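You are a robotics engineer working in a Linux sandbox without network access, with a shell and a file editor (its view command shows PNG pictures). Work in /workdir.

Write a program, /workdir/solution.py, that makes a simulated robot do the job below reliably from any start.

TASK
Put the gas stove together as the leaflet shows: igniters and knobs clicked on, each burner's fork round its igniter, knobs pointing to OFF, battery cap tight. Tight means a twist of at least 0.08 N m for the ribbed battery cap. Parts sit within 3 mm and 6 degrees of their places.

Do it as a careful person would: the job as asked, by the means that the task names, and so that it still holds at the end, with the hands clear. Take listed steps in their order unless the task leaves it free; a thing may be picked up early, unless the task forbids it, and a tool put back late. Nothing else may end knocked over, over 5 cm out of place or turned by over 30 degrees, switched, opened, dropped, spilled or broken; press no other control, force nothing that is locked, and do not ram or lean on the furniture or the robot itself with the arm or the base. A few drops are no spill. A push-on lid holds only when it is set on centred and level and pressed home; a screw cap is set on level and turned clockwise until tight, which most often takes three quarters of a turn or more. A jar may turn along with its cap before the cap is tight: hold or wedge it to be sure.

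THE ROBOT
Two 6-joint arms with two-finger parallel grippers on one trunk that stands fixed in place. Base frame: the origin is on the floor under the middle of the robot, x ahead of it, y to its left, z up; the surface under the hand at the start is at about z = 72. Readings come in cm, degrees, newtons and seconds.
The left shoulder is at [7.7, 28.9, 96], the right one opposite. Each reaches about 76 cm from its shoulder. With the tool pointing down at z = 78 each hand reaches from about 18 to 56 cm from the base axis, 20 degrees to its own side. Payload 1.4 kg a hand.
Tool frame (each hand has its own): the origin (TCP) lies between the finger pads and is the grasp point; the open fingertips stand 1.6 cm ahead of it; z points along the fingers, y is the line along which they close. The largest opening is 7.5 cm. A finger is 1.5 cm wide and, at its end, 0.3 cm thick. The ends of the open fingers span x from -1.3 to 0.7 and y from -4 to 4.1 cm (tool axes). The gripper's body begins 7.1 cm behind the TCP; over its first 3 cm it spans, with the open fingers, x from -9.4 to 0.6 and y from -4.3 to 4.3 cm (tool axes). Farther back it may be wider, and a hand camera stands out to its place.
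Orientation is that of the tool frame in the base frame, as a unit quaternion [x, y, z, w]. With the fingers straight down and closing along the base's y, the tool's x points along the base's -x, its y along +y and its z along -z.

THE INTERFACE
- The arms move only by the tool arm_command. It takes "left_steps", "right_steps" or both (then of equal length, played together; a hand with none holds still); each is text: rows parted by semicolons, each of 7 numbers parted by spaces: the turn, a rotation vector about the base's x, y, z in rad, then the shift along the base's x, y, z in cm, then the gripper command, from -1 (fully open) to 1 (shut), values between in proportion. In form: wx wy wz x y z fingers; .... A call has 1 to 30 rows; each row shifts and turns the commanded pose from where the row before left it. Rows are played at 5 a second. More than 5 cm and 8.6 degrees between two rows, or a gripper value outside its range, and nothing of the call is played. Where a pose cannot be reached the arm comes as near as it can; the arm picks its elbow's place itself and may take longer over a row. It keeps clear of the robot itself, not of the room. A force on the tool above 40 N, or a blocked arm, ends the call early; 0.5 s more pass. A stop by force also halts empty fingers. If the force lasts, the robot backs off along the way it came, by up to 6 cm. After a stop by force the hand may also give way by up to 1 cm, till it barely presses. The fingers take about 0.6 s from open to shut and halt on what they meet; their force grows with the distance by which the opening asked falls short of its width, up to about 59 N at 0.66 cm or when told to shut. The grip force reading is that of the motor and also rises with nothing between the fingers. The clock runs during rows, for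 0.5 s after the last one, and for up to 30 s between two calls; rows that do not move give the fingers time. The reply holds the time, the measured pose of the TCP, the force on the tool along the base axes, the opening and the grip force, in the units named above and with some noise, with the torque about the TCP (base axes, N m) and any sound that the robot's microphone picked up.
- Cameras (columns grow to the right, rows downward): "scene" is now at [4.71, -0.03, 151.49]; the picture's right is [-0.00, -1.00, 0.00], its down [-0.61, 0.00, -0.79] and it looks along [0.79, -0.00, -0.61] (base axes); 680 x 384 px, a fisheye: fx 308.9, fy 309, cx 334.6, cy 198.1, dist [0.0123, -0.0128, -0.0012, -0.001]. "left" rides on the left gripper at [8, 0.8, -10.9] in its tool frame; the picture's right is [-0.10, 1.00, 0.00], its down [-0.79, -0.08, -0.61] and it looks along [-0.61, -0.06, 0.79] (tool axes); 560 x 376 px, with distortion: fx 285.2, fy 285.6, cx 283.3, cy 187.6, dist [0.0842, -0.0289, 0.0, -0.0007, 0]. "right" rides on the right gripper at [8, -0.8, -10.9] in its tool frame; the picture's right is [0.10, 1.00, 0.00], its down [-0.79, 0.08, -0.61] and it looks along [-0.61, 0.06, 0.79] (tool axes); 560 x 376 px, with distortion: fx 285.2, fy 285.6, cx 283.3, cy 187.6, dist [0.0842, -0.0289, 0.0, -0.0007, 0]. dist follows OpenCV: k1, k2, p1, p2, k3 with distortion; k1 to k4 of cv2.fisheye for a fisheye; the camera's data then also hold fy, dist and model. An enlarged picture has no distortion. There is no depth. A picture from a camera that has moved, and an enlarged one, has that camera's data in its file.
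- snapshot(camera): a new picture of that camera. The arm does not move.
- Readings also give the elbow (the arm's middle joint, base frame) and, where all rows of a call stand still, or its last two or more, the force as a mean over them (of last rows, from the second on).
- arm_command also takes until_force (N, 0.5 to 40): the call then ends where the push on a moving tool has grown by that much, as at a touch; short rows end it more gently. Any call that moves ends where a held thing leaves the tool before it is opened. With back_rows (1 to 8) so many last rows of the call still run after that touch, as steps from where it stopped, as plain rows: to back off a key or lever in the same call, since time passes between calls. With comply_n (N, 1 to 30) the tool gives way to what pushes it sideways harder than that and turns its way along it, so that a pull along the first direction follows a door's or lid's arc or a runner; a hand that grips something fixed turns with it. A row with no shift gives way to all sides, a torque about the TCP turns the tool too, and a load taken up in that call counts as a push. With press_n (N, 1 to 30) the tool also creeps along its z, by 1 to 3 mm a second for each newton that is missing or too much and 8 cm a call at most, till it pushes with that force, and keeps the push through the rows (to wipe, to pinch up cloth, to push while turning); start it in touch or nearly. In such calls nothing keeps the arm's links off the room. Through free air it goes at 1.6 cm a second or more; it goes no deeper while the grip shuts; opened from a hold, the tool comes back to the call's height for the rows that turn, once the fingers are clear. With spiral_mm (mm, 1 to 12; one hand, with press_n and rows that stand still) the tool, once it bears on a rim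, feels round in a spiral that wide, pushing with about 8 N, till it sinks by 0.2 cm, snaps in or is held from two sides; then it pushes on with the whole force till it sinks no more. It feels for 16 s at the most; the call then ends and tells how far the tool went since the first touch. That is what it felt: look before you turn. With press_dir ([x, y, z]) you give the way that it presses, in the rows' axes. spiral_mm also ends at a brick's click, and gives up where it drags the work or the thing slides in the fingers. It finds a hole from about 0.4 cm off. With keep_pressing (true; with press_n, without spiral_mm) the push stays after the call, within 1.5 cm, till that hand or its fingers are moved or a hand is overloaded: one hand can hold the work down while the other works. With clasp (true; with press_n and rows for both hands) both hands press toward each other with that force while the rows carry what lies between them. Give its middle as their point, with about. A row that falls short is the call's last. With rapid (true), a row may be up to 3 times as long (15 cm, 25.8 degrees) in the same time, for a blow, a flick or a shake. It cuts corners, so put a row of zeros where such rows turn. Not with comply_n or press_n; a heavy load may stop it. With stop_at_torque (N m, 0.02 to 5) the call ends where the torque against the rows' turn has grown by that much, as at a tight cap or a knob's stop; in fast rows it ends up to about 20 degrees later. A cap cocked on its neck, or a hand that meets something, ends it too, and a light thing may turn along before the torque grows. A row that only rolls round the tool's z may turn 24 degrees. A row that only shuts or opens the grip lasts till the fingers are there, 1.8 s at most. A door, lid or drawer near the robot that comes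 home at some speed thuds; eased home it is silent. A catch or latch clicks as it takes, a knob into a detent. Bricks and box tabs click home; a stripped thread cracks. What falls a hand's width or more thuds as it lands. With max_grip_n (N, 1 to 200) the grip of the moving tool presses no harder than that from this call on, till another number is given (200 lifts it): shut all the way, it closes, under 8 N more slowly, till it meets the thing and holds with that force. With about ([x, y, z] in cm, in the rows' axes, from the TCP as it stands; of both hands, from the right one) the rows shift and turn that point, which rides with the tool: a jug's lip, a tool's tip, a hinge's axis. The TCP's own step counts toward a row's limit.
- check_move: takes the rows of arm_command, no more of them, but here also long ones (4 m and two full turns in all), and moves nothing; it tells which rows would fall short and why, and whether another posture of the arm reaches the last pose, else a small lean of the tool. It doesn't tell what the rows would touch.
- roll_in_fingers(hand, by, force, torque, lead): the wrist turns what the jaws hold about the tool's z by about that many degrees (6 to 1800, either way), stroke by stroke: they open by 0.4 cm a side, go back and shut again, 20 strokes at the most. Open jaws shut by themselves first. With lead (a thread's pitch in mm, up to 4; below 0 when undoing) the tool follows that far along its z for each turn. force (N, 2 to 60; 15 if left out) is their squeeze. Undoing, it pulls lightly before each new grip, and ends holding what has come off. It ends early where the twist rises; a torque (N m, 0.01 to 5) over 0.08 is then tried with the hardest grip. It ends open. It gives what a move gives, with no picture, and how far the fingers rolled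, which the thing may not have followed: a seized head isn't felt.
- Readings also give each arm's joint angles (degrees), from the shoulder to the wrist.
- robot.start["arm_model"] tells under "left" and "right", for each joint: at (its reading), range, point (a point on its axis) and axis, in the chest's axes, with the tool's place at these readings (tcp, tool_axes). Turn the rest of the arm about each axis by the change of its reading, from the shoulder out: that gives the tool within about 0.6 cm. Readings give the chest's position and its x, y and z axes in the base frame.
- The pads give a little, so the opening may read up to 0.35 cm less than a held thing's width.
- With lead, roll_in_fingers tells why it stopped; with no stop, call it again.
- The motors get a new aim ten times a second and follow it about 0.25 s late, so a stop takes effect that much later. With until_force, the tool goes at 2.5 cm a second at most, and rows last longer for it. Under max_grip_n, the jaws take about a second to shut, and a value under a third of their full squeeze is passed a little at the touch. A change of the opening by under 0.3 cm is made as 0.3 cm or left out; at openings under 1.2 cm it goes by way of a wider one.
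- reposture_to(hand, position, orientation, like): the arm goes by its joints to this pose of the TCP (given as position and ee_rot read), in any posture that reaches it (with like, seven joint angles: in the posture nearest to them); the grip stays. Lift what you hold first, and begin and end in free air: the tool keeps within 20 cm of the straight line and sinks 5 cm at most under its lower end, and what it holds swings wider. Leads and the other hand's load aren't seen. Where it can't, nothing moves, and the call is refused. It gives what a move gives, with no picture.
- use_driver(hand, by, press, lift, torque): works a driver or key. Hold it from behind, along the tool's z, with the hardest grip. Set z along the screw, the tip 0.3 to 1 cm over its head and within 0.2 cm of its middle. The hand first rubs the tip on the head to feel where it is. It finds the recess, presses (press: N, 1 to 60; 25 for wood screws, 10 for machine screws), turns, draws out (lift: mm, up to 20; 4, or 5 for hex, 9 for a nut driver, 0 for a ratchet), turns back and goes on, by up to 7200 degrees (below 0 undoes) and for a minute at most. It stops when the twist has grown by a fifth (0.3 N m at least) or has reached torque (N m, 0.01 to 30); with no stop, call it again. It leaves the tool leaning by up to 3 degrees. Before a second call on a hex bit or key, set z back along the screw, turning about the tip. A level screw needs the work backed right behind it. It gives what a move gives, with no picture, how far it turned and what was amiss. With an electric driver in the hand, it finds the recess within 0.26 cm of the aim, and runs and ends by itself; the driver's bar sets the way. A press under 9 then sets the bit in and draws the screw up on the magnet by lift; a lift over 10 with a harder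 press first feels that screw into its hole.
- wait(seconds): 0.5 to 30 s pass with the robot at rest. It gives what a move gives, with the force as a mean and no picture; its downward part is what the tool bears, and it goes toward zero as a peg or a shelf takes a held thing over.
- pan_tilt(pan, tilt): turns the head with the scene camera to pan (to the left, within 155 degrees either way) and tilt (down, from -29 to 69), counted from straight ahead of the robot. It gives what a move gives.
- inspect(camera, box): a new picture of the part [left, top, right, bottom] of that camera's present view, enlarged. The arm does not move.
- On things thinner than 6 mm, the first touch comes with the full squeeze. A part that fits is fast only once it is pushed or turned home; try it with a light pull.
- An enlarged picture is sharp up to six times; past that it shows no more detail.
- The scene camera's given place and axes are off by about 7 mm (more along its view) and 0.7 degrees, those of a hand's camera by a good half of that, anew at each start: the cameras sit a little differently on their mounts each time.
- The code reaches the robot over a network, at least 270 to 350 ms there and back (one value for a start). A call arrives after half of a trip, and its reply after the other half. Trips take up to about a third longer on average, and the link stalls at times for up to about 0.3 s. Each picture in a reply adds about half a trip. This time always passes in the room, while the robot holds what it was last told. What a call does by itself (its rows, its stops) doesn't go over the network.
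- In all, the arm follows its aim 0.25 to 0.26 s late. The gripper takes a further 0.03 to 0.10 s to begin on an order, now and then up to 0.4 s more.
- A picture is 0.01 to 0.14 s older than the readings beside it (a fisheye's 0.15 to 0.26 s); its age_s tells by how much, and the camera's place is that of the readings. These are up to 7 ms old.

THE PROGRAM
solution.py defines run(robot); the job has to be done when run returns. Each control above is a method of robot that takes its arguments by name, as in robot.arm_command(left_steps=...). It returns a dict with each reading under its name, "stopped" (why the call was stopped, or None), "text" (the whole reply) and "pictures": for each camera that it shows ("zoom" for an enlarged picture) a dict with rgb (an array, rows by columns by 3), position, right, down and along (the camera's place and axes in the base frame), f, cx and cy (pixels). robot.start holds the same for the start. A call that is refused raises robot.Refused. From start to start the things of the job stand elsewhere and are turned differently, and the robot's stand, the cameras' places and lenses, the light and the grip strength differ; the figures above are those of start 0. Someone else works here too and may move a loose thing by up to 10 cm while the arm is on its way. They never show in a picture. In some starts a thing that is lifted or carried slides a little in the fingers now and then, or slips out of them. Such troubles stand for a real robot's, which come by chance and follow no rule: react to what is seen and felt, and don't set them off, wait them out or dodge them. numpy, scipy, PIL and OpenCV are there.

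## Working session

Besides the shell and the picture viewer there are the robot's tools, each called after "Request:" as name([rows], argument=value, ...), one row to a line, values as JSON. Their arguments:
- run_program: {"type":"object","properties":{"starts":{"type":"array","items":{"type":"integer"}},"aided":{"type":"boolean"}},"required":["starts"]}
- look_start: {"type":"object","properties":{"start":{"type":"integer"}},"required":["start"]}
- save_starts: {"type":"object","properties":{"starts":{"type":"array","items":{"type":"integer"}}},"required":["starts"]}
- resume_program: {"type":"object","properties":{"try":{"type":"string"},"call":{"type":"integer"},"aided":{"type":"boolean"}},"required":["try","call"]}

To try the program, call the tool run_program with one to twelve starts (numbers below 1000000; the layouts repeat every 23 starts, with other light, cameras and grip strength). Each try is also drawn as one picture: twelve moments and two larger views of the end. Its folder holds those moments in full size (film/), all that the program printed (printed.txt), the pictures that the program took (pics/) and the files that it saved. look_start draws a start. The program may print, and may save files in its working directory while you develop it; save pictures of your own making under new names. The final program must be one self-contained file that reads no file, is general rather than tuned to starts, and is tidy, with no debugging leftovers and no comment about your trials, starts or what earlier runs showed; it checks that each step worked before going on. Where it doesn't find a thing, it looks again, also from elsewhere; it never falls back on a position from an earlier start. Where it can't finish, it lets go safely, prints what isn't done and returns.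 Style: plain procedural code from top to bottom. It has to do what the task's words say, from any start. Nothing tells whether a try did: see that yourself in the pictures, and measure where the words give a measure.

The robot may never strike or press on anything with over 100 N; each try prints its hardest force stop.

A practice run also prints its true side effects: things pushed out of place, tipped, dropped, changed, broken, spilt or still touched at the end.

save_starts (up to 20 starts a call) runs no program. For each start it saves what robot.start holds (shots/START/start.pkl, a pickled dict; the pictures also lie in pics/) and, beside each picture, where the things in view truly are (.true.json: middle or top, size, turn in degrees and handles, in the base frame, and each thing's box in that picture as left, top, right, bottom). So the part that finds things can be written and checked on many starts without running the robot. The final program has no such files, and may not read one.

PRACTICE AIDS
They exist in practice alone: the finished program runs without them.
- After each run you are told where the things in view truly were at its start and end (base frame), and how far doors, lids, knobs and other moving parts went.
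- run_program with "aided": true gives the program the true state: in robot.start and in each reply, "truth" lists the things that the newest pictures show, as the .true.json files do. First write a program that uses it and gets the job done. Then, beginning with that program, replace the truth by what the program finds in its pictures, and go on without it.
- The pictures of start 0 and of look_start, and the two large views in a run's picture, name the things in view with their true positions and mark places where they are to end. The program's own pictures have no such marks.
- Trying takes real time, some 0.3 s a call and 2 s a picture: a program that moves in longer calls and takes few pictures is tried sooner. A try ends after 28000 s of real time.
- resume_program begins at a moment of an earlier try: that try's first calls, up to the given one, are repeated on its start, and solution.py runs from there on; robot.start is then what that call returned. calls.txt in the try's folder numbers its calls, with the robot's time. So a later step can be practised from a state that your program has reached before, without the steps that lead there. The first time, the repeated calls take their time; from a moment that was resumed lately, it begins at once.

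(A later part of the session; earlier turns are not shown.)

```bash
cd /workdir; ls; ls src dev; wc -l src/*; cat src/a_base.py src/b_shape.py src/c_parts.py
```

```text
dev
pics
runs
shots
solution.py
src
start0
dev:
ba.py
build.py
calls.py
crop.py
dry.py
e1.py
e2.py
e3.py
e4.py
e5.py
e6.py
e7.py
e8.py
ed.py
explib.py
fingfit.py
harness.py
keys.txt
kin.py
kin0.py
layouts.pkl
lib.py
makers.py
mk.sh
mklay.py
mont.py
r1.py
r2.py
r3.py
r4.py
show.py
stove_ba.py
t1.py
t10.py
t11.py
t12.py
t13.py
t14.py
t15.py
t16.py
t17.py
t18.py
t19.py
t2.py
t20.py
t3.py
t4.py
t5.py
t6.py
t7.py
t7b.py
t8.py
t9.py
vis0.py

src:
a_base.py
b_shape.py
c_parts.py
d_vision.py
e_find.py
f_arm.py
g_see.py
h_plan.py
i_handle.py
z_run.py
   72 src/a_base.py
   88 src/b_shape.py
  153 src/c_parts.py
  137 src/d_vision.py
  134 src/e_find.py
  240 src/f_arm.py
  122 src/g_see.py
  139 src/h_plan.py
  207 src/i_handle.py
   63 src/z_run.py
 1355 total
"""Assemble the gas stove in the order of its leaflet. Lengths are in cm and angles in degrees."""
import cv2
import numpy as np
from scipy.spatial.transform import Rotation

UP = np.array([0., 0., 1.])
TABLE = 72.
SIDE = {'left': 1, 'right': -1}


class Setback(Exception):
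    """A step did not go as it should."""


# ---------------------------------------------------------------- frames

def turn(vector):
    return Rotation.from_rotvec(np.radians(vector)).as_matrix()


def turn_of(R):
    return np.degrees(Rotation.from_matrix(R).as_rotvec())


def frame(position=(0, 0, 0), R=np.eye(3)):
    T = np.eye(4)
    T[:3, :3], T[:3, 3] = R, position
    return T


def upright(position, yaw=0.):
    return frame(position, turn(UP * yaw))


def inverse(T):
    return frame(-T[:3, :3].T @ T[:3, 3], T[:3, :3].T)


def apply(T, points):
    return np.asarray(points, float) @ T[:3, :3].T + T[:3, 3]


def twist(x, pivot=np.zeros(3)):
    """The motion that turns by x[:3] about the pivot and shifts by x[3:]."""
    R = turn(x[:3])
    return frame(pivot - R @ pivot + x[3:], R)


def twist_of(T, pivot=np.zeros(3)):
    return np.r_[turn_of(T[:3, :3]), apply(T, pivot) - pivot]


def yaw_of(T):
    return np.degrees(np.arctan2(T[1, 0], T[0, 0]))


def lean_of(T):
    return np.degrees(np.arccos(np.clip(T[2, 2], -1, 1)))


def wrap(angle, period=360):
    return (angle + period / 2) % period - period / 2


def length(vector):
    return np.linalg.norm(vector, axis=-1)


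def spread(*deviations):
    return np.diag(np.square(np.array(deviations, float)))


# ---------------------------------------------------------------- shapes

GRAIN = .02


def raster(polygon):
    """A polygon as a bitmap, slightly shrunk so that its own edges never hide behind it."""
    polygon = np.array(polygon, float)
    corner = polygon.min(0) - .2
    cells = np.round((polygon - corner) / GRAIN).astype(np.int32)
    bitmap = np.zeros(cells.max(0)[::-1] + 10, np.uint8)
    cv2.fillPoly(bitmap, [cells], 1)
    return corner, cv2.erode(bitmap, np.ones((5, 5))) > 0


def make_shape(colour, radius, height, profile=None, plates=(), rings=(), walls=(), lines=(), period=0, axes=((0, 0),)):
    """profile: (r, z) polygon turned about each of the axes; plates: ((a, z) polygon, half thickness, yaw, offset).
    rings (x, y, r, z, side), walls (x, y, r, z0, z1) and lines (start, end, side) are the edges that pictures show.
    A side of 1 or -1 keeps an edge only where it faces toward or away from the eye. Of a black shape
    only the outline shows, and its painted lines, whose side is None."""
    step = np.clip(radius / 14, .12, .5)
    points, tangents, sides = [], [], []
    for x, y, r, z, side in rings:
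        a = np.linspace(0, 2 * np.pi, max(20, int(2 * np.pi * r / step)), endpoint=False)
        points.append(np.c_[x + r * np.cos(a), y + r * np.sin(a), z + 0 * a])
        tangents.append(np.c_[-np.sin(a), np.cos(a), 0 * a])
        sides += [side] * len(a)
    for start, end, side in lines:
        along = np.subtract(end, start)
        count = max(2, int(length(along) / step))
        points.append(start + np.outer((np.arange(count) + .5) / count, along))
        tangents.append(np.tile(along / length(along), (count, 1)))
        sides += [side] * count
    return dict(colour=colour, radius=radius, height=height, period=period, walls=walls, axes=axes,
                points=np.vstack(points), tangents=np.vstack(tangents),
                sides=np.array([side or 0 for side in sides]), painted=np.array([side is None for side in sides]),
                profile=profile and raster(profile),
                plates=[(raster(polygon), half, turn(UP * yaw), offset) for polygon, half, yaw, offset in plates])


def lookup(bitmap, a, z):
    corner, cells = bitmap
    return cells[np.clip(((z - corner[1]) / GRAIN + .5).astype(int), 0, cells.shape[0] - 1),
                 np.clip(((a - corner[0]) / GRAIN + .5).astype(int), 0, cells.shape[1] - 1)]


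def inside(shape, points):
    hit = (points[..., 2] > 0) & (points[..., 2] < shape['height']) & (length(points[..., :2]) < shape['radius'] + 2)
    near = points[hit]
    solid = np.zeros(len(near), bool)
    for axis in shape['axes'] if shape['profile'] else ():
        solid |= lookup(shape['profile'], length(near[:, :2] - axis), near[:, 2])
    for bitmap, half, R, offset in shape['plates']:
        local = near @ R
        solid |= (np.abs(local[:, 1] - offset) < half - .04) & lookup(bitmap, local[:, 0], local[:, 2])
    hit[hit] = solid
    return hit


def blocked(shape, points, eye, sense=1):
    """Whether the shape lies between the points and the eye (sense 1) or behind the points (sense -1)."""
    rays = eye - points
    rays *= sense / length(rays)[:, None]
    steps = np.r_[np.arange(.12, 2, .1), np.arange(2, 17, .25)]
    return inside(shape, points[:, None] + steps[:, None] * rays[:, None]).any(1)


def edges(shape, eye):
    """Points and tangents of the edges that an eye sees, in the shape's frame."""
    away = (eye - shape['points'])[:, :2]
    facing = np.sum(np.cross(shape['tangents'], UP)[:, :2] * away, 1) / length(away)
    keep = (shape['sides'] == 0) | (shape['sides'] * facing > .15)
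    points, tangents = [shape['points'][keep]], [shape['tangents'][keep]]
    for x, y, r, z0, z1 in shape['walls']:
        away = eye[:2] - (x, y)
        z = np.linspace(z0, z1, max(2, int((z1 - z0) / .12)) + 2)[1:-1]
        for sense in (1, -1):
            a = np.arctan2(away[1], away[0]) + sense * np.arccos(min(1, r / length(away)))
            points.append(np.c_[x + r * np.cos(a) + 0 * z, y + r * np.sin(a) + 0 * z, z])
            tangents.append(np.tile(UP, (len(z), 1)))
    points, tangents = np.vstack(points), np.vstack(tangents)
    seen = ~blocked(shape, points, eye)
    if shape['colour'] == 'black':
        painted = np.r_[shape['painted'][keep], np.zeros(len(points) - keep.sum(), bool)]
        seen &= painted | ~blocked(shape, points, eye, -1)
    return points[seen], tangents[seen]


def centred(*items):
    return [(0, 0, *item) for item in items]


def box(a0, a1, z0, z1):
    return [(a0, z0), (a1, z0), (a1, z1), (a0, z1)]


def path(corners, side=0):
    return [(start, end, side) for start, end in zip(corners, corners[1:])]


def plate_edges(outline, half, yaw):
    lines = [line for y in (half, -half) for line in path([(a, y, z) for a, z in outline])]
    lines += [((a, -half, z), (a, half, z), 0) for a, z in outline[1:-1]]
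    return [(turn(UP * yaw) @ start, turn(UP * yaw) @ end, side) for start, end, side in lines]


# The stove's frame: x to its right, y to its back, the origin on the table under its middle.
TOP, BURNER_X, BURNER_Y, PANEL_Y, FOOT = 6.2, 10., 3.72, -8.088, 5.55
IGNITER_Y = {-1: BURNER_Y - 3.76, 1: BURNER_Y - 3.165}


def stove_shape():
    rings = [(0, PANEL_Y, 1.035, TOP, 1), (0, PANEL_Y, 1.035, TOP + .74, -1)]
    walls = [(0, PANEL_Y, 1.035, TOP + .1, TOP + .64)]
    for side in (-1, 1):
        x, y = side * BURNER_X, BURNER_Y
        rings += [(x, y, 5.966, TOP, 0), (x, y, 5.966, 3.2, -1), (x, y, 1.613, 5.155, 0), (x, y, .955, 5.005, 0),
                  (x, IGNITER_Y[side], .807, 4.765, 0), (x, IGNITER_Y[side], .34, 4.665, 0),
                  (x, PANEL_Y, 1.455, TOP + .71, -1)]
        walls.append((x, PANEL_Y, .3, TOP + .9, TOP + 1.6))
        for foot in [(x + a, y + b, .778) for a in (-FOOT, FOOT) for b in (-FOOT, FOOT)]:
            rings += [(*foot, TOP, 1), (*foot, TOP + .455, -1)]
            walls.append((*foot, TOP + .05, TOP + .4))
    rim = path([(20.39, -12, 6.1), (20.39, 12, 6.1)], -1) + path([(19, 13, 6.1), (-19, 13, 6.1)], -1)
    rim += path([(-20.39, 12, 6.1), (-20.39, -12, 6.1)], -1)
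    well = [(0, 0), (9.2, 0), (9.2, TOP), (5.97, TOP), (5.97, 3.2), (1.61, 3.2), (1.61, 5.15), (1.1, 5.15), (1.1, 3), (0, 3)]
    return make_shape('light', 23, TOP, well, [(box(-20.4, 20.4, 0, TOP), 5, 0, -8)], rings, walls, rim, 360,
                      ((-BURNER_X, BURNER_Y), (BURNER_X, BURNER_Y)))


def head_shape(r):
    fork = [line for side in (1, -1) for line in path(
        [(side * .62, .1 - r, 2.3), (side * .62, -1.37 - r, 2.3), (side * 1.08, -1.37 - r, 2.3), (side * 1.08, .3 - r, 2.3)])]
    profile = [(.95, 0), (1.5, 0), (1.5, 1.3), (r, 1.3), (r, 2.3), (r - .75, 2.3), (r - .75, 2.6), (r - .95, 2.8),
               (r - 1.15, 2.8), (r - 1.15, 2.3), (.95, 2.3)]
    return make_shape('light', r, 2.8, profile, [(box(r - .3, r + 1.37, 1.3, 2.3), .23, -90, y) for y in (.85, -.85)],
                      centred((r, 2.3, 0), (r - 1.16, 2.8, 0), (.94, 2.3, 0)), lines=fork, period=360)


def flame_ring_shape(r):
    return make_shape('brass', r, 1.3, box(r - .635, r, 0, 1.3), walls=centred((r, 0, 1.3)),
                      rings=centred((r - .02, 1.3, 0), (r - .635, 1.2, 1), (r, 0, 1), (r - .635, 0, -1)))


def cap_shape(r):
    return make_shape('black', r, 1.5, [(0, 0), (r - .9, 0), (r - .9, .5), (r, .5), (r, 1.25), (0, 1.5)],
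                      rings=centred((r, 1.25, 0), (r, .5, 0)), walls=centred((r, .5, 1.25)))


def knob_shape():
    fin = [(-1.59, .92), (-1.59, 2.6), (1.59, 2.6), (1.59, .92)]
    pointer = path([(.17, -1.5, 2.61), (.17, -.14, 2.61), (-.17, -.14, 2.61), (-.17, -1.5, 2.61)], None)
    pointer += [((x, -1.62, 1.2), (x, -1.62, 2.45), None) for x in (.17, -.17)]
    return make_shape('black', 1.785, 2.6, box(0, 1.785, 0, .92), [(box(-1.59, 1.59, .5, 2.6), .45, 90, 0)],
                      centred((1.785, 0, 0), (1.785, .92, 0)), centred((1.785, 0, .92)),
                      plate_edges(fin, .45, 90) + pointer, 360)


def support_shape():
    prong = [(8.24, 2.38), (8.24, 4.9), (2.22, 4.9), (2.22, 4.07), (7.21, 4.07), (7.21, 2.38)]
    yaws = (45, 135, 225, 315)
    plates = [(outline, half, yaw, 0) for yaw in yaws for outline, half in ((prong, .284), (box(7.52, 8.18, 0, 2), .33))]
    return make_shape('black', 8.27, 4.9, box(7.37, 8.274, 1.75, 2.38), plates,
                      centred(*[(r, z, 0) for r in (7.37, 8.274) for z in (1.75, 2.38)]),
                      [(x, y, .39, .3, 1.75) for x in (-FOOT, FOOT) for y in (-FOOT, FOOT)],
                      [line for yaw in yaws for line in plate_edges(prong, .284, yaw)], 90)


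def fingers_shape(opening):
    outline = [(-4.32, .167, -2.54), (-.84, 0, 1.48), (.47, 0, 1.56), (.47, .29, 1.56), (.47, .77, -1.1), (.47, 1.59, -3.04)]
    return make_shape('light', 1, 0, lines=[line for side in (1, -1) for line in
                                            path([(x, side * (opening / 2 + y), z) for x, y, z in outline])])


RACK_CORNERS = [(-12, -2), (12, -2), (12, 2), (-12, 2), (-12, -2)]
SHAPES = {
    'stove': stove_shape(),
    'rack': make_shape('brass', 11, 2, plates=[(box(-12, 12, 0, 2), 2, 0, 0)], period=180,
                       lines=path([(*c, 1.97) for c in RACK_CORNERS]) + path([(*c, 0) for c in RACK_CORNERS], 1)),
    'igniter': make_shape('light', .5, 4.8, [(0, 0), (.3, 0), (.3, 1.03), (.5, 1.03), (.5, 3.9), (.3, 4.3), (.1, 4.3),
                                             (.1, 4.8), (0, 4.8)],
                          rings=centred((.17, .03, 1), (.518, 1.03, 1), (.3, 4.345, 0), (.1, 4.83, -1)),
                          walls=centred((.3, .25, 1.03), (.518, 1.03, 3.9), (.1, 4.4, 4.8))),
    'mixer tube': make_shape('brass', .9, 4, box(.66, .9, 0, 4), walls=centred((.9, .1, 3.9)),
                             rings=centred((.88, 3.97, -1), (.66, 4, 0), (.9, .1, 1))),
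    'battery': make_shape('brass', .7, 5, box(0, .7, 0, 4.85), walls=centred((.7, 0, 4.85)),
                          rings=centred((.7, 4.85, 0), (.7, 3.2, 1), (.7, 0, 1))),
    'drip ring': make_shape('light', 6.8, 1.8, [(4.58, 0), (5.9, 0), (5.9, 1.1), (6.8, 1.1), (6.8, 1.8), (6.48, 1.8), (4.58, .3)],
                            rings=centred((4.58, 0, -1), (4.58, .29, 0), (5.68, 1.15, -1), (6.79, 1.8, 0), (6.79, 1.09, 1))),
    'large burner head': head_shape(2.893), 'small burner head': head_shape(2.293),
    'large flame ring': flame_ring_shape(2.835), 'small flame ring': flame_ring_shape(2.235),
    'large burner cap': cap_shape(2.925), 'small burner cap': cap_shape(2.325),
    'bezel': make_shape('light', 2.3, .8, box(1.535, 2.28, 0, .8), rings=centred((2.24, .8, 0), (1.535, .8, 0))),
    'knob': knob_shape(),
    'battery cap': make_shape('black', 1.45, 2.6, [(0, 0), (1.45, 0), (1.45, 2.35), (1.27, 2.6), (0, 2.6)],
                              rings=centred((1.45, 0, 0), (1.45, 2.35, 0), (1.27, 2.6, 0)), walls=centred((1.45, 0, 2.35))),
    'pan support': support_shape(),
}
ON_TABLE = ['rack', 'battery cap', *2 * ['drip ring', 'bezel', 'knob', 'pan support'],
            *[size + part for size in ('large ', 'small ') for part in ('burner head', 'flame ring', 'burner cap')]]
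IN_RACK = [('mixer tube', -10, .6), ('igniter', -5, 1), ('battery', 0, .6), ('igniter', 5, 1), ('mixer tube', 10, .6)]
# Convex pieces of a finger: x, z, and how far its inner and outer faces lie from the jaw's plane.
FINGER_PIECES = [[(-.86, 1.5, 0, .32), (.48, 1.58, 0, .32), (.48, -1.1, 0, .8), (-4.4, -2.5, .1, 1.9), (.48, -3, 0, 1.65)],
                 [(-4.4, -2.5, .1, 1.9), (.48, -3, 0, 1.65), (-9.9, -4, 0, 2.9), (-9.9, -8, 0, 2.9), (.6, -8, 0, 2.6)],
                 [(x, z, -4, .6) for x in (-9.4, .6) for z in (-6.3, -9)]]


def handling(width, tip, mouth=0., hover=1., weight=.3, grip=25, push=0, aim=.07, stop=0., steep=60, play=2.2):
    """How a part is handled. tip: the fingertips' height over its bottom; mouth: how high over its seat it begins to
    engage; hover: how high it must be to clear what it goes over; push: the force for a click; aim: the miss allowed;
    stop: how high over its seat it is let go; steep: the tool's greatest tilt; play: how much wider the fingers open."""
    return dict(width=width, tip=tip, mouth=mouth, hover=hover, weight=weight, grip=grip, push=push, aim=aim, stop=stop,
                steep=steep, play=play)


HANDLING = {
    'igniter': handling(1., 1.9, .97, 3., .05, 45, 16, .05),
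    'mixer tube': handling(1.8, 2.3, 1.95, 3.6, .15),
    'drip ring': handling(.75, .5, 1.1, 4.8, .6, 45, aim=.1, stop=.6, steep=0, play=1.1),
    'large burner head': handling(5.79, 0, 2.05, 3.6, .8), 'small burner head': handling(4.59, 0, 2.05, 3.6, .5),
    'large flame ring': handling(5.67, 0, .5, 2.4, .7), 'small flame ring': handling(4.47, 0, .5, 2.4, .5),
    'large burner cap': handling(5.85, 0, .5, 2., .7, aim=.1), 'small burner cap': handling(4.65, 0, .5, 2., .5, aim=.1),
    'bezel': handling(4.56, 0, .75, 2.7, .1),
    'battery': handling(1.4, 3.4, 3.8, 5.3, .25, stop=.7),
    'knob': handling(.9, 1.05, .9, 2.5, .15, 45, 16, steep=30),
    'battery cap': handling(2.9, 1., .74, 2.8, .1, 15, steep=30),
    'pan support': handling(.57, 3.8, .45, 3., 3.2, 55, aim=.1),
}
# How parts are gripped that are only brought nearer.
FETCHING = {kind: part for kind, part in HANDLING.items() if not part['tip'] or kind == 'pan support'}
FETCHING.update({'knob': handling(3.57, 0, weight=.15, play=1.6), 'battery cap': handling(2.9, 1.6, weight=.1, grip=15)})


def seat_of(kind, side):
    """Where a part belongs in the stove's frame, on its left (side -1) or right (side 1)."""
    x = side * BURNER_X
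    places = {'igniter': (x, IGNITER_Y.get(side), 3.8), 'tube': (x, BURNER_Y, 3.2), 'drip ring': (x, BURNER_Y, 5.1),
              'head': (x, BURNER_Y, 5.16), 'flame ring': (x, BURNER_Y, 7.46), 'burner cap': (x, BURNER_Y, 8.26),
              'bezel': (x, PANEL_Y, TOP), 'knob': (x, PANEL_Y, 7.), 'battery': (0, PANEL_Y, 3.1),
              'battery cap': (0, PANEL_Y, TOP), 'support': (x, BURNER_Y, TOP)}
    return next(frame(place) for name, place in places.items() if kind.endswith(name))
```

```bash
cd /workdir; cat src/d_vision.py src/e_find.py
```

```text
# ---------------------------------------------------------------- pictures

def read_picture(data):
    R = Rotation.from_matrix(np.column_stack([data['right'], data['down'], data['along']])).as_matrix()
    rgb = np.asarray(data['rgb'], np.float32)
    return dict(pose=frame(data['position'], R), focus=np.array([data['f'], data.get('fy', data['f'])]),
                middle=np.array([data['cx'], data['cy']]), dist=data.get('dist'), model=data.get('model'),
                rgb=cv2.GaussianBlur(rgb, (0, 0), .8), size=np.array(rgb.shape[1::-1]),
                raw=np.asarray(data['rgb'], np.uint8),  # dev
                hidden=np.zeros(rgb.shape[:2], np.uint8))


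def lens(picture, points):
    """Pixels of points given in the camera's frame."""
    xy = points[..., :2] / np.maximum(points[..., 2:], 1e-2)
    r2, k = np.sum(xy * xy, -1, keepdims=True), picture['dist']
    if picture['model'] == 'fisheye':
        r = np.sqrt(r2) + 1e-9
        t2 = np.arctan(r) ** 2
        xy = xy * np.sqrt(t2) * (1 + t2 * (k[0] + t2 * (k[1] + t2 * (k[2] + t2 * k[3])))) / r
    elif picture['model'] == 'radial':
        r2, p = np.minimum(r2, 2.2), np.array([k[3], k[2]])
        xy = xy * (1 + r2 * (k[0] + r2 * (k[1] + r2 * k[4])) + 2 * np.clip(xy @ p, -.01, .01)[..., None]) + r2 * p
    return xy * picture['focus'] + picture['middle']


def project(picture, points):
    return lens(picture, apply(inverse(picture['pose']), points))


def in_view(picture, pixels):
    cell = np.clip(pixels + .5, 0, picture['size'] - 1).astype(int)
    within = ((pixels > 3) & (pixels < picture['size'] - 4)).all(-1)
    return within & (picture['hidden'][cell[..., 1], cell[..., 0]] == 0)


def normals(picture, points, tangents):
    pixels = project(picture, points)
    along = project(picture, points + .01 * tangents) - pixels
    return pixels, along[:, ::-1] * (-1, 1) / (length(along)[:, None] + 1e-12)


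def edge_maps(picture, blur):
    """How strongly each pixel lies on an edge, for eight directions of the edge's normal."""
    if 'edges' not in picture:
        gx, gy = (cv2.Sobel(picture['rgb'], cv2.CV_32F, *order) / 8 for order in ((1, 0), (0, 1)))
        xx, xy, yy = (gx * gx).sum(2), (gx * gy).sum(2), (gy * gy).sum(2)
        strength, angle = np.sqrt(xx + yy), np.arctan2(2 * xy, xx - yy) / 2
        strength = strength / (strength + 10)
        picture['edges'] = [np.where(picture['hidden'], .06, strength * np.cos(angle - k * np.pi / 8) ** 8)
                            .astype(np.float32) for k in range(8)]
    grow = np.ones((2 * int(blur / 2 + .5) + 1,) * 2)
    return np.array([cv2.GaussianBlur(cv2.dilate(layer, grow), (0, 0), blur * .7) for layer in picture['edges']])


def find_edges(picture, pixels, across, reach):
    """Along each normal, the offset of the best edge within reach, and whether there is one."""
    offsets = np.arange(-reach - 1, reach + 1.01, .5)
    line = (pixels[:, None] + offsets[:, None] * across[:, None]).astype(np.float32)
    colours = cv2.remap(picture['rgb'], line[..., 0], line[..., 1], cv2.INTER_CUBIC, borderMode=cv2.BORDER_REPLICATE)
    slope = length(colours[:, 2:] - colours[:, :-2])
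    before, here, after = slope[:, :-2], slope[:, 1:-1], slope[:, 2:]
    offsets = offsets[2:-2]
    merit = np.where((here > before) & (here >= after), here * np.exp(-.5 * (offsets / (.6 * reach)) ** 2), 0)
    best = np.arange(len(pixels)), merit.argmax(1)
    fine = .25 * (before - after)[best] / np.minimum((before - 2 * here + after)[best], -1e-6)
    return offsets[best[1]] + np.clip(fine, -.5, .5), (merit[best] > 2.5) & in_view(picture, pixels)


def visible_edges(picture, shape, T, others):
    eye = picture['pose'][:3, 3]
    points, tangents = edges(shape, apply(inverse(T), eye))
    points, tangents = apply(T, points), tangents @ T[:3, :3].T
    seen = apply(inverse(picture['pose']), points)[:, 2] > 3
    for other, place in others:
        seen &= ~blocked(other, apply(inverse(place), points), apply(inverse(place), eye))
    return points[seen], tangents[seen]


def search_pose(picture, points, tangents, doubt, pivot):
    """The motion, drawn from the doubt and narrowed in rounds, that best lays the points on the picture's edges."""
    random = np.random.default_rng(0)
    pixels, across = normals(picture, points, tangents)
    keep = np.flatnonzero((np.abs(pixels - picture['size'] / 2) < picture['size'] * .6).all(1))
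    if len(keep) < 12:
        return np.zeros(6)
    keep = random.permutation(keep)[:220]
    layer = np.round(np.arctan2(across[keep, 1], across[keep, 0]) / (np.pi / 8)).astype(int) % 8
    root, weight, view = np.linalg.cholesky(doubt).T, np.linalg.inv(doubt), inverse(picture['pose'])
    tries, blur, scale = random.normal(size=(2000, 6)) @ root * 1.2, None, .4
    tries[0] = 0
    while True:
        moved = (points[keep] - pivot) @ turn(tries[:, :3]).transpose(0, 2, 1) + (pivot + tries[:, None, 3:])
        where = lens(picture, apply(view, moved))
        blur = np.clip(np.median(length(where - pixels[keep])) / 5, 2.5, 12) if blur is None else blur * .6
        cell = np.clip(where + .5, 0, picture['size'] - 1).astype(int)
        score = edge_maps(picture, blur)[layer, cell[..., 1], cell[..., 0]]
        score = np.where((np.abs(cell - where) < 1).all(-1), score, .06).mean(1)
        best = tries[np.argsort(.002 * np.sum(tries @ weight * tries, 1) - score)[:20]]
        if blur < 1.6:
            return best[0]
        tries = np.vstack([best, np.repeat(best, 45, 0) + random.normal(size=(900, 6)) @ root * scale])
        scale *= .5


def fit_pose(picture, shape, T, doubt, others=(), pivot=None, search=True):
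    """Fit a shape's pose to the picture, from T with the given covariance of twists about the pivot.
    Gives the pose, the share of its edges that the picture confirms, and the doubt that is left."""
    pivot = apply(T, UP * shape['height'] / 2) if pivot is None else pivot
    x, start = np.zeros(6), T
    if search:
        x = search_pose(picture, *visible_edges(picture, shape, T, others), doubt, pivot)
    zoom = np.clip(picture['focus'][0] / 600, 1, 1.6)
    # Blur and shading shift an outline slightly, so its size tells the distance only roughly.
    depth = np.r_[0, 0, 0, pivot - picture['pose'][:3, 3]] * .025 / max(shape['radius'], shape['height'] / 2)
    for reach in np.array([5, 3.5, 2.5, 2.5]) * zoom:
        T = twist(x, pivot) @ start
        if reach > 3 * zoom:
            points, tangents = visible_edges(picture, shape, T, others)
            points, tangents = apply(start @ inverse(T), points), tangents @ T[:3, :3] @ start[:3, :3].T
        if len(points) < 12:
            return start, 0., doubt
        pixels, across = normals(picture, apply(twist(x, pivot), points), tangents @ turn(x[:3]).T)
        offsets, found = find_edges(picture, pixels, across, reach)
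        goal = pixels + offsets[:, None] * across
        for _ in range(3):
            misses = [np.sum((project(picture, apply(twist(x + dx, pivot), points)) - goal) * across, 1)[found]
                      for dx in np.vstack([np.zeros(6), 1e-3 * np.eye(6)])]
            slopes = (np.array(misses[1:]) - misses[0]) / 1e-3
            trust = 1 / (1 + (misses[0] / (.25 * reach)) ** 2) / zoom ** 2
            information = slopes * trust @ slopes.T
            evidence = information @ x - slopes @ (trust * misses[0])
            x = np.linalg.solve(information + np.linalg.inv(doubt + np.outer(depth, depth)), evidence)
    share = np.sum(np.abs(misses[0]) < .8 * zoom) / max(in_view(picture, pixels).sum(), 25)
    x = doubt @ np.linalg.solve(doubt + np.outer(depth, depth), x)
    information = np.linalg.solve(np.eye(6) + information @ np.outer(depth, depth), information)
    return twist(x, pivot) @ start, share, np.linalg.inv(information + np.linalg.inv(doubt))
# ---------------------------------------------------------------- finding things

def colours(picture):
    """Masks of the table, and of light, black and brass things, judged against the table's own colour."""
    if 'colours' not in picture:
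        rgb = picture['rgb'] + 2
        green = (rgb[..., 1] > 1.1 * rgb[..., 0]) & (rgb[..., 1] > 1.05 * rgb[..., 2])
        red, light, blue = np.log(rgb / np.median(rgb[green] if green.any() else rgb[0], 0)).transpose(2, 0, 1)
        black, tinted = light < -.8, red - light > .11
        brass = tinted & (blue - red < -.55)
        picture['colours'] = dict(table=~black & ~tinted, black=black & ~brass, brass=brass, light=tinted & ~black & ~brass)
    return picture['colours']


def share_of(picture, colour, points):
    """The share of the points that show a colour; a point out of sight counts as a third."""
    pixels = project(picture, points)
    cell = np.clip(pixels + .5, 0, picture['size'] - 1).astype(int)
    return np.where(in_view(picture, pixels), colours(picture)[colour][cell[..., 1], cell[..., 0]], .33).mean(-1)


def samples(shape):
    """Points that show a shape's colour from above, and points in the air around it."""
    if 'body' not in shape:
        reach = shape['radius'] + 1.4
        points = np.random.default_rng(0).uniform((-reach, -reach, 0), (reach, reach, shape['height']), (60000, 3))
        solid = inside(shape, points)
        upper = ~inside(shape, points + UP * .2) & (points[:, 2] > .4 * shape['height'])
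        shape['body'] = points[solid & (upper | (shape['colour'] == 'black'))][:70]
        beside = [inside(shape, points + .7 * np.array([np.cos(a), np.sin(a), 0])) for a in np.arange(8) * np.pi / 4]
        shape['air'] = points[~solid & np.any(beside, 0)][:200]
    return shape['body'], shape['air']


def likeness(picture, kind, places, yaw):
    """From -1 to 1, how well the colours at these nearby places match a thing of this kind."""
    shape, R = SHAPES[kind], turn(UP * yaw)
    body, air = samples(shape)
    eye = (picture['pose'][:3, 3] - places.mean(0)) @ R
    air = air[~blocked(shape, air, eye) & ~blocked(shape, air, eye, -1)]
    return (share_of(picture, shape['colour'], places[:, None] + body @ R.T)
            + share_of(picture, 'table', places[:, None] + air @ R.T) - 1)


def table_grid(middle, reach, step):
    x, y = np.meshgrid(np.arange(-reach, reach, step), np.arange(-reach, reach, step))
    return np.c_[middle[0] + x.ravel(), middle[1] + y.ravel(), np.full(x.size, TABLE)]


def hide(picture, points, margin):
    """Leave out the part of a picture that lies within these points' outline."""
    points = apply(inverse(picture['pose']), points)
    if (points[:, 2] > 1).sum() > 2:
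        hull = cv2.convexHull(np.clip(lens(picture, points[points[:, 2] > 1]), -9000, 9000).astype(np.int32))
        cv2.fillPoly(picture['hidden'], [hull], 1)
        cv2.polylines(picture['hidden'], [hull], True, 1, 2 * margin)
        picture.pop('edges', None)


def pointer_contrast(picture, T):
    """How much brighter a knob's fin is on the side where its pointer should be."""
    line = np.array([(0, y, 2.6) for y in (-1.3, -.9, -.5, .5, .9, 1.3)])
    cell = np.clip(project(picture, apply(T, line)) + .5, 0, picture['size'] - 1).astype(int)
    brightness = picture['rgb'][cell[:, 1], cell[:, 0], 1]
    return np.log((brightness[:3].mean() + 5) / (brightness[3:].mean() + 5))


def refine(picture, kind, place, yaw):
    """The merit and the pose of a thing that stands on the table near a place."""
    results = []
    for extra in range(0, 360, 180 if kind == 'knob' else 360):
        T, share, _ = fit_pose(picture, SHAPES[kind], upright(place, yaw + extra), spread(.2, .2, 15, .4, .4, .1))
        merit = share + likeness(picture, kind, T[None, :3, 3], yaw_of(T))[0]
        results.append((merit + (np.clip(pointer_contrast(picture, T) - 1.2, -1, .1) if kind == 'knob' else 0), T))
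    return max(results, key=lambda result: result[0])


def sightings(picture, kind, grid, count):
    """Likely poses of things of a kind on the table, each with its merit."""
    shape, found = SHAPES[kind], []
    step = {'rack': 6, 'pan support': 15}.get(kind, 30)
    for yaw in np.arange(0, 180 if kind == 'knob' else shape['period'] or 1, step):
        body, air = (points @ turn(UP * yaw).T for points in samples(shape))
        places = grid[share_of(picture, shape['colour'], grid[:, None] + body[:3]) > .3]
        places = places[share_of(picture, shape['colour'], places[:, None] + body[:12]) > .5]
        places = places[share_of(picture, 'table', places[:, None] + air[:16]) > .2]
        cells = np.round(places[:, :2] / (.14 * (picture['pose'][2, 3] - TABLE))) @ (1, 1000)
        for cell in np.unique(cells):
            near = places[cells == cell]
            found += [(merit, place, yaw) for merit, place in zip(likeness(picture, kind, near, yaw), near) if merit > .4]
    chosen = []
    for merit, place, yaw in sorted(found, key=lambda item: -item[0]):
        if len(chosen) < count and all(length(place - other[:3, 3]) > shape['radius'] + 1.5 for _, other in chosen):
            chosen.append(refine(picture, kind, place, yaw))
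    return chosen


def find_things(pictures, wanted, grid):
    """Poses of the wanted kinds (a list, with repeats) among the grid's places. Big things are found first
    and then left out of the pictures, so that no piece of them passes for a small thing."""
    things, wanted = [], list(wanted)
    for least, most in ((4, 99), (2, 4), (0, 2)):
        kinds = {kind for kind in wanted if least < SHAPES[kind]['radius'] <= most}
        found = []
        for picture in pictures:
            places = grid[in_view(picture, project(picture, grid))]
            found += [(merit, kind, T) for kind in kinds
                      for merit, T in sightings(picture, kind, places, wanted.count(kind) + 1 + (most < 5))]
        for merit, kind, T in sorted(found, key=lambda item: -item[0]):
            free = all(length(T[:3, 3] - thing['pose'][:3, 3]) > 2.5 for thing in things)
            note('sighting', kind, merit, T[:3, 3], yaw_of(T), free and kind in wanted, level=2)  # dev
            if merit > 1.1 and kind in wanted and free:
                wanted.remove(kind)
                things.append(dict(kind=kind, pose=T))
                for picture in pictures:
                    hide(picture, apply(T, SHAPES[kind]['points']), 1)
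    return things


def find_stove(picture):
    """The stove's rough pose: a light top with two dark wells, and free table in front and at the sides."""
    top = [(x, y, TOP) for x in (-18.5, 0, 18.5) for y in (-11.5, -4, 3.7, 11.5)] + [(x, -4, TOP) for x in (-10, 10)]
    floor = [(x + a, BURNER_Y + b, 3.2) for x in (-10, 10) for a, b in ((-3, 1), (3, 1), (-2, 3.5), (2, 3.5))]
    around = [(x, y, TOP) for x in (-22.5, 22.5) for y in (-8, 0, 10)] + [(x, -14.5, 0) for x in (-18, -14, 14, 18)]
    grid, best = table_grid((50, 0), 80, 1.), (-1, None)
    grid = grid[share_of(picture, 'light', grid[:, None] + np.array(top)[5:7]) > .4]
    for yaw in range(-150, -29, 5):
        merit = sum(share_of(picture, colour, grid[:, None] + np.array(points) @ turn(UP * yaw).T)
                    for colour, points in (('light', top), ('black', floor), ('table', around))) / 3
        if len(grid) and merit.max() > best[0]:
            best = merit.max(), upright(grid[merit > merit.max() - .01].mean(0), yaw)
    return best
```

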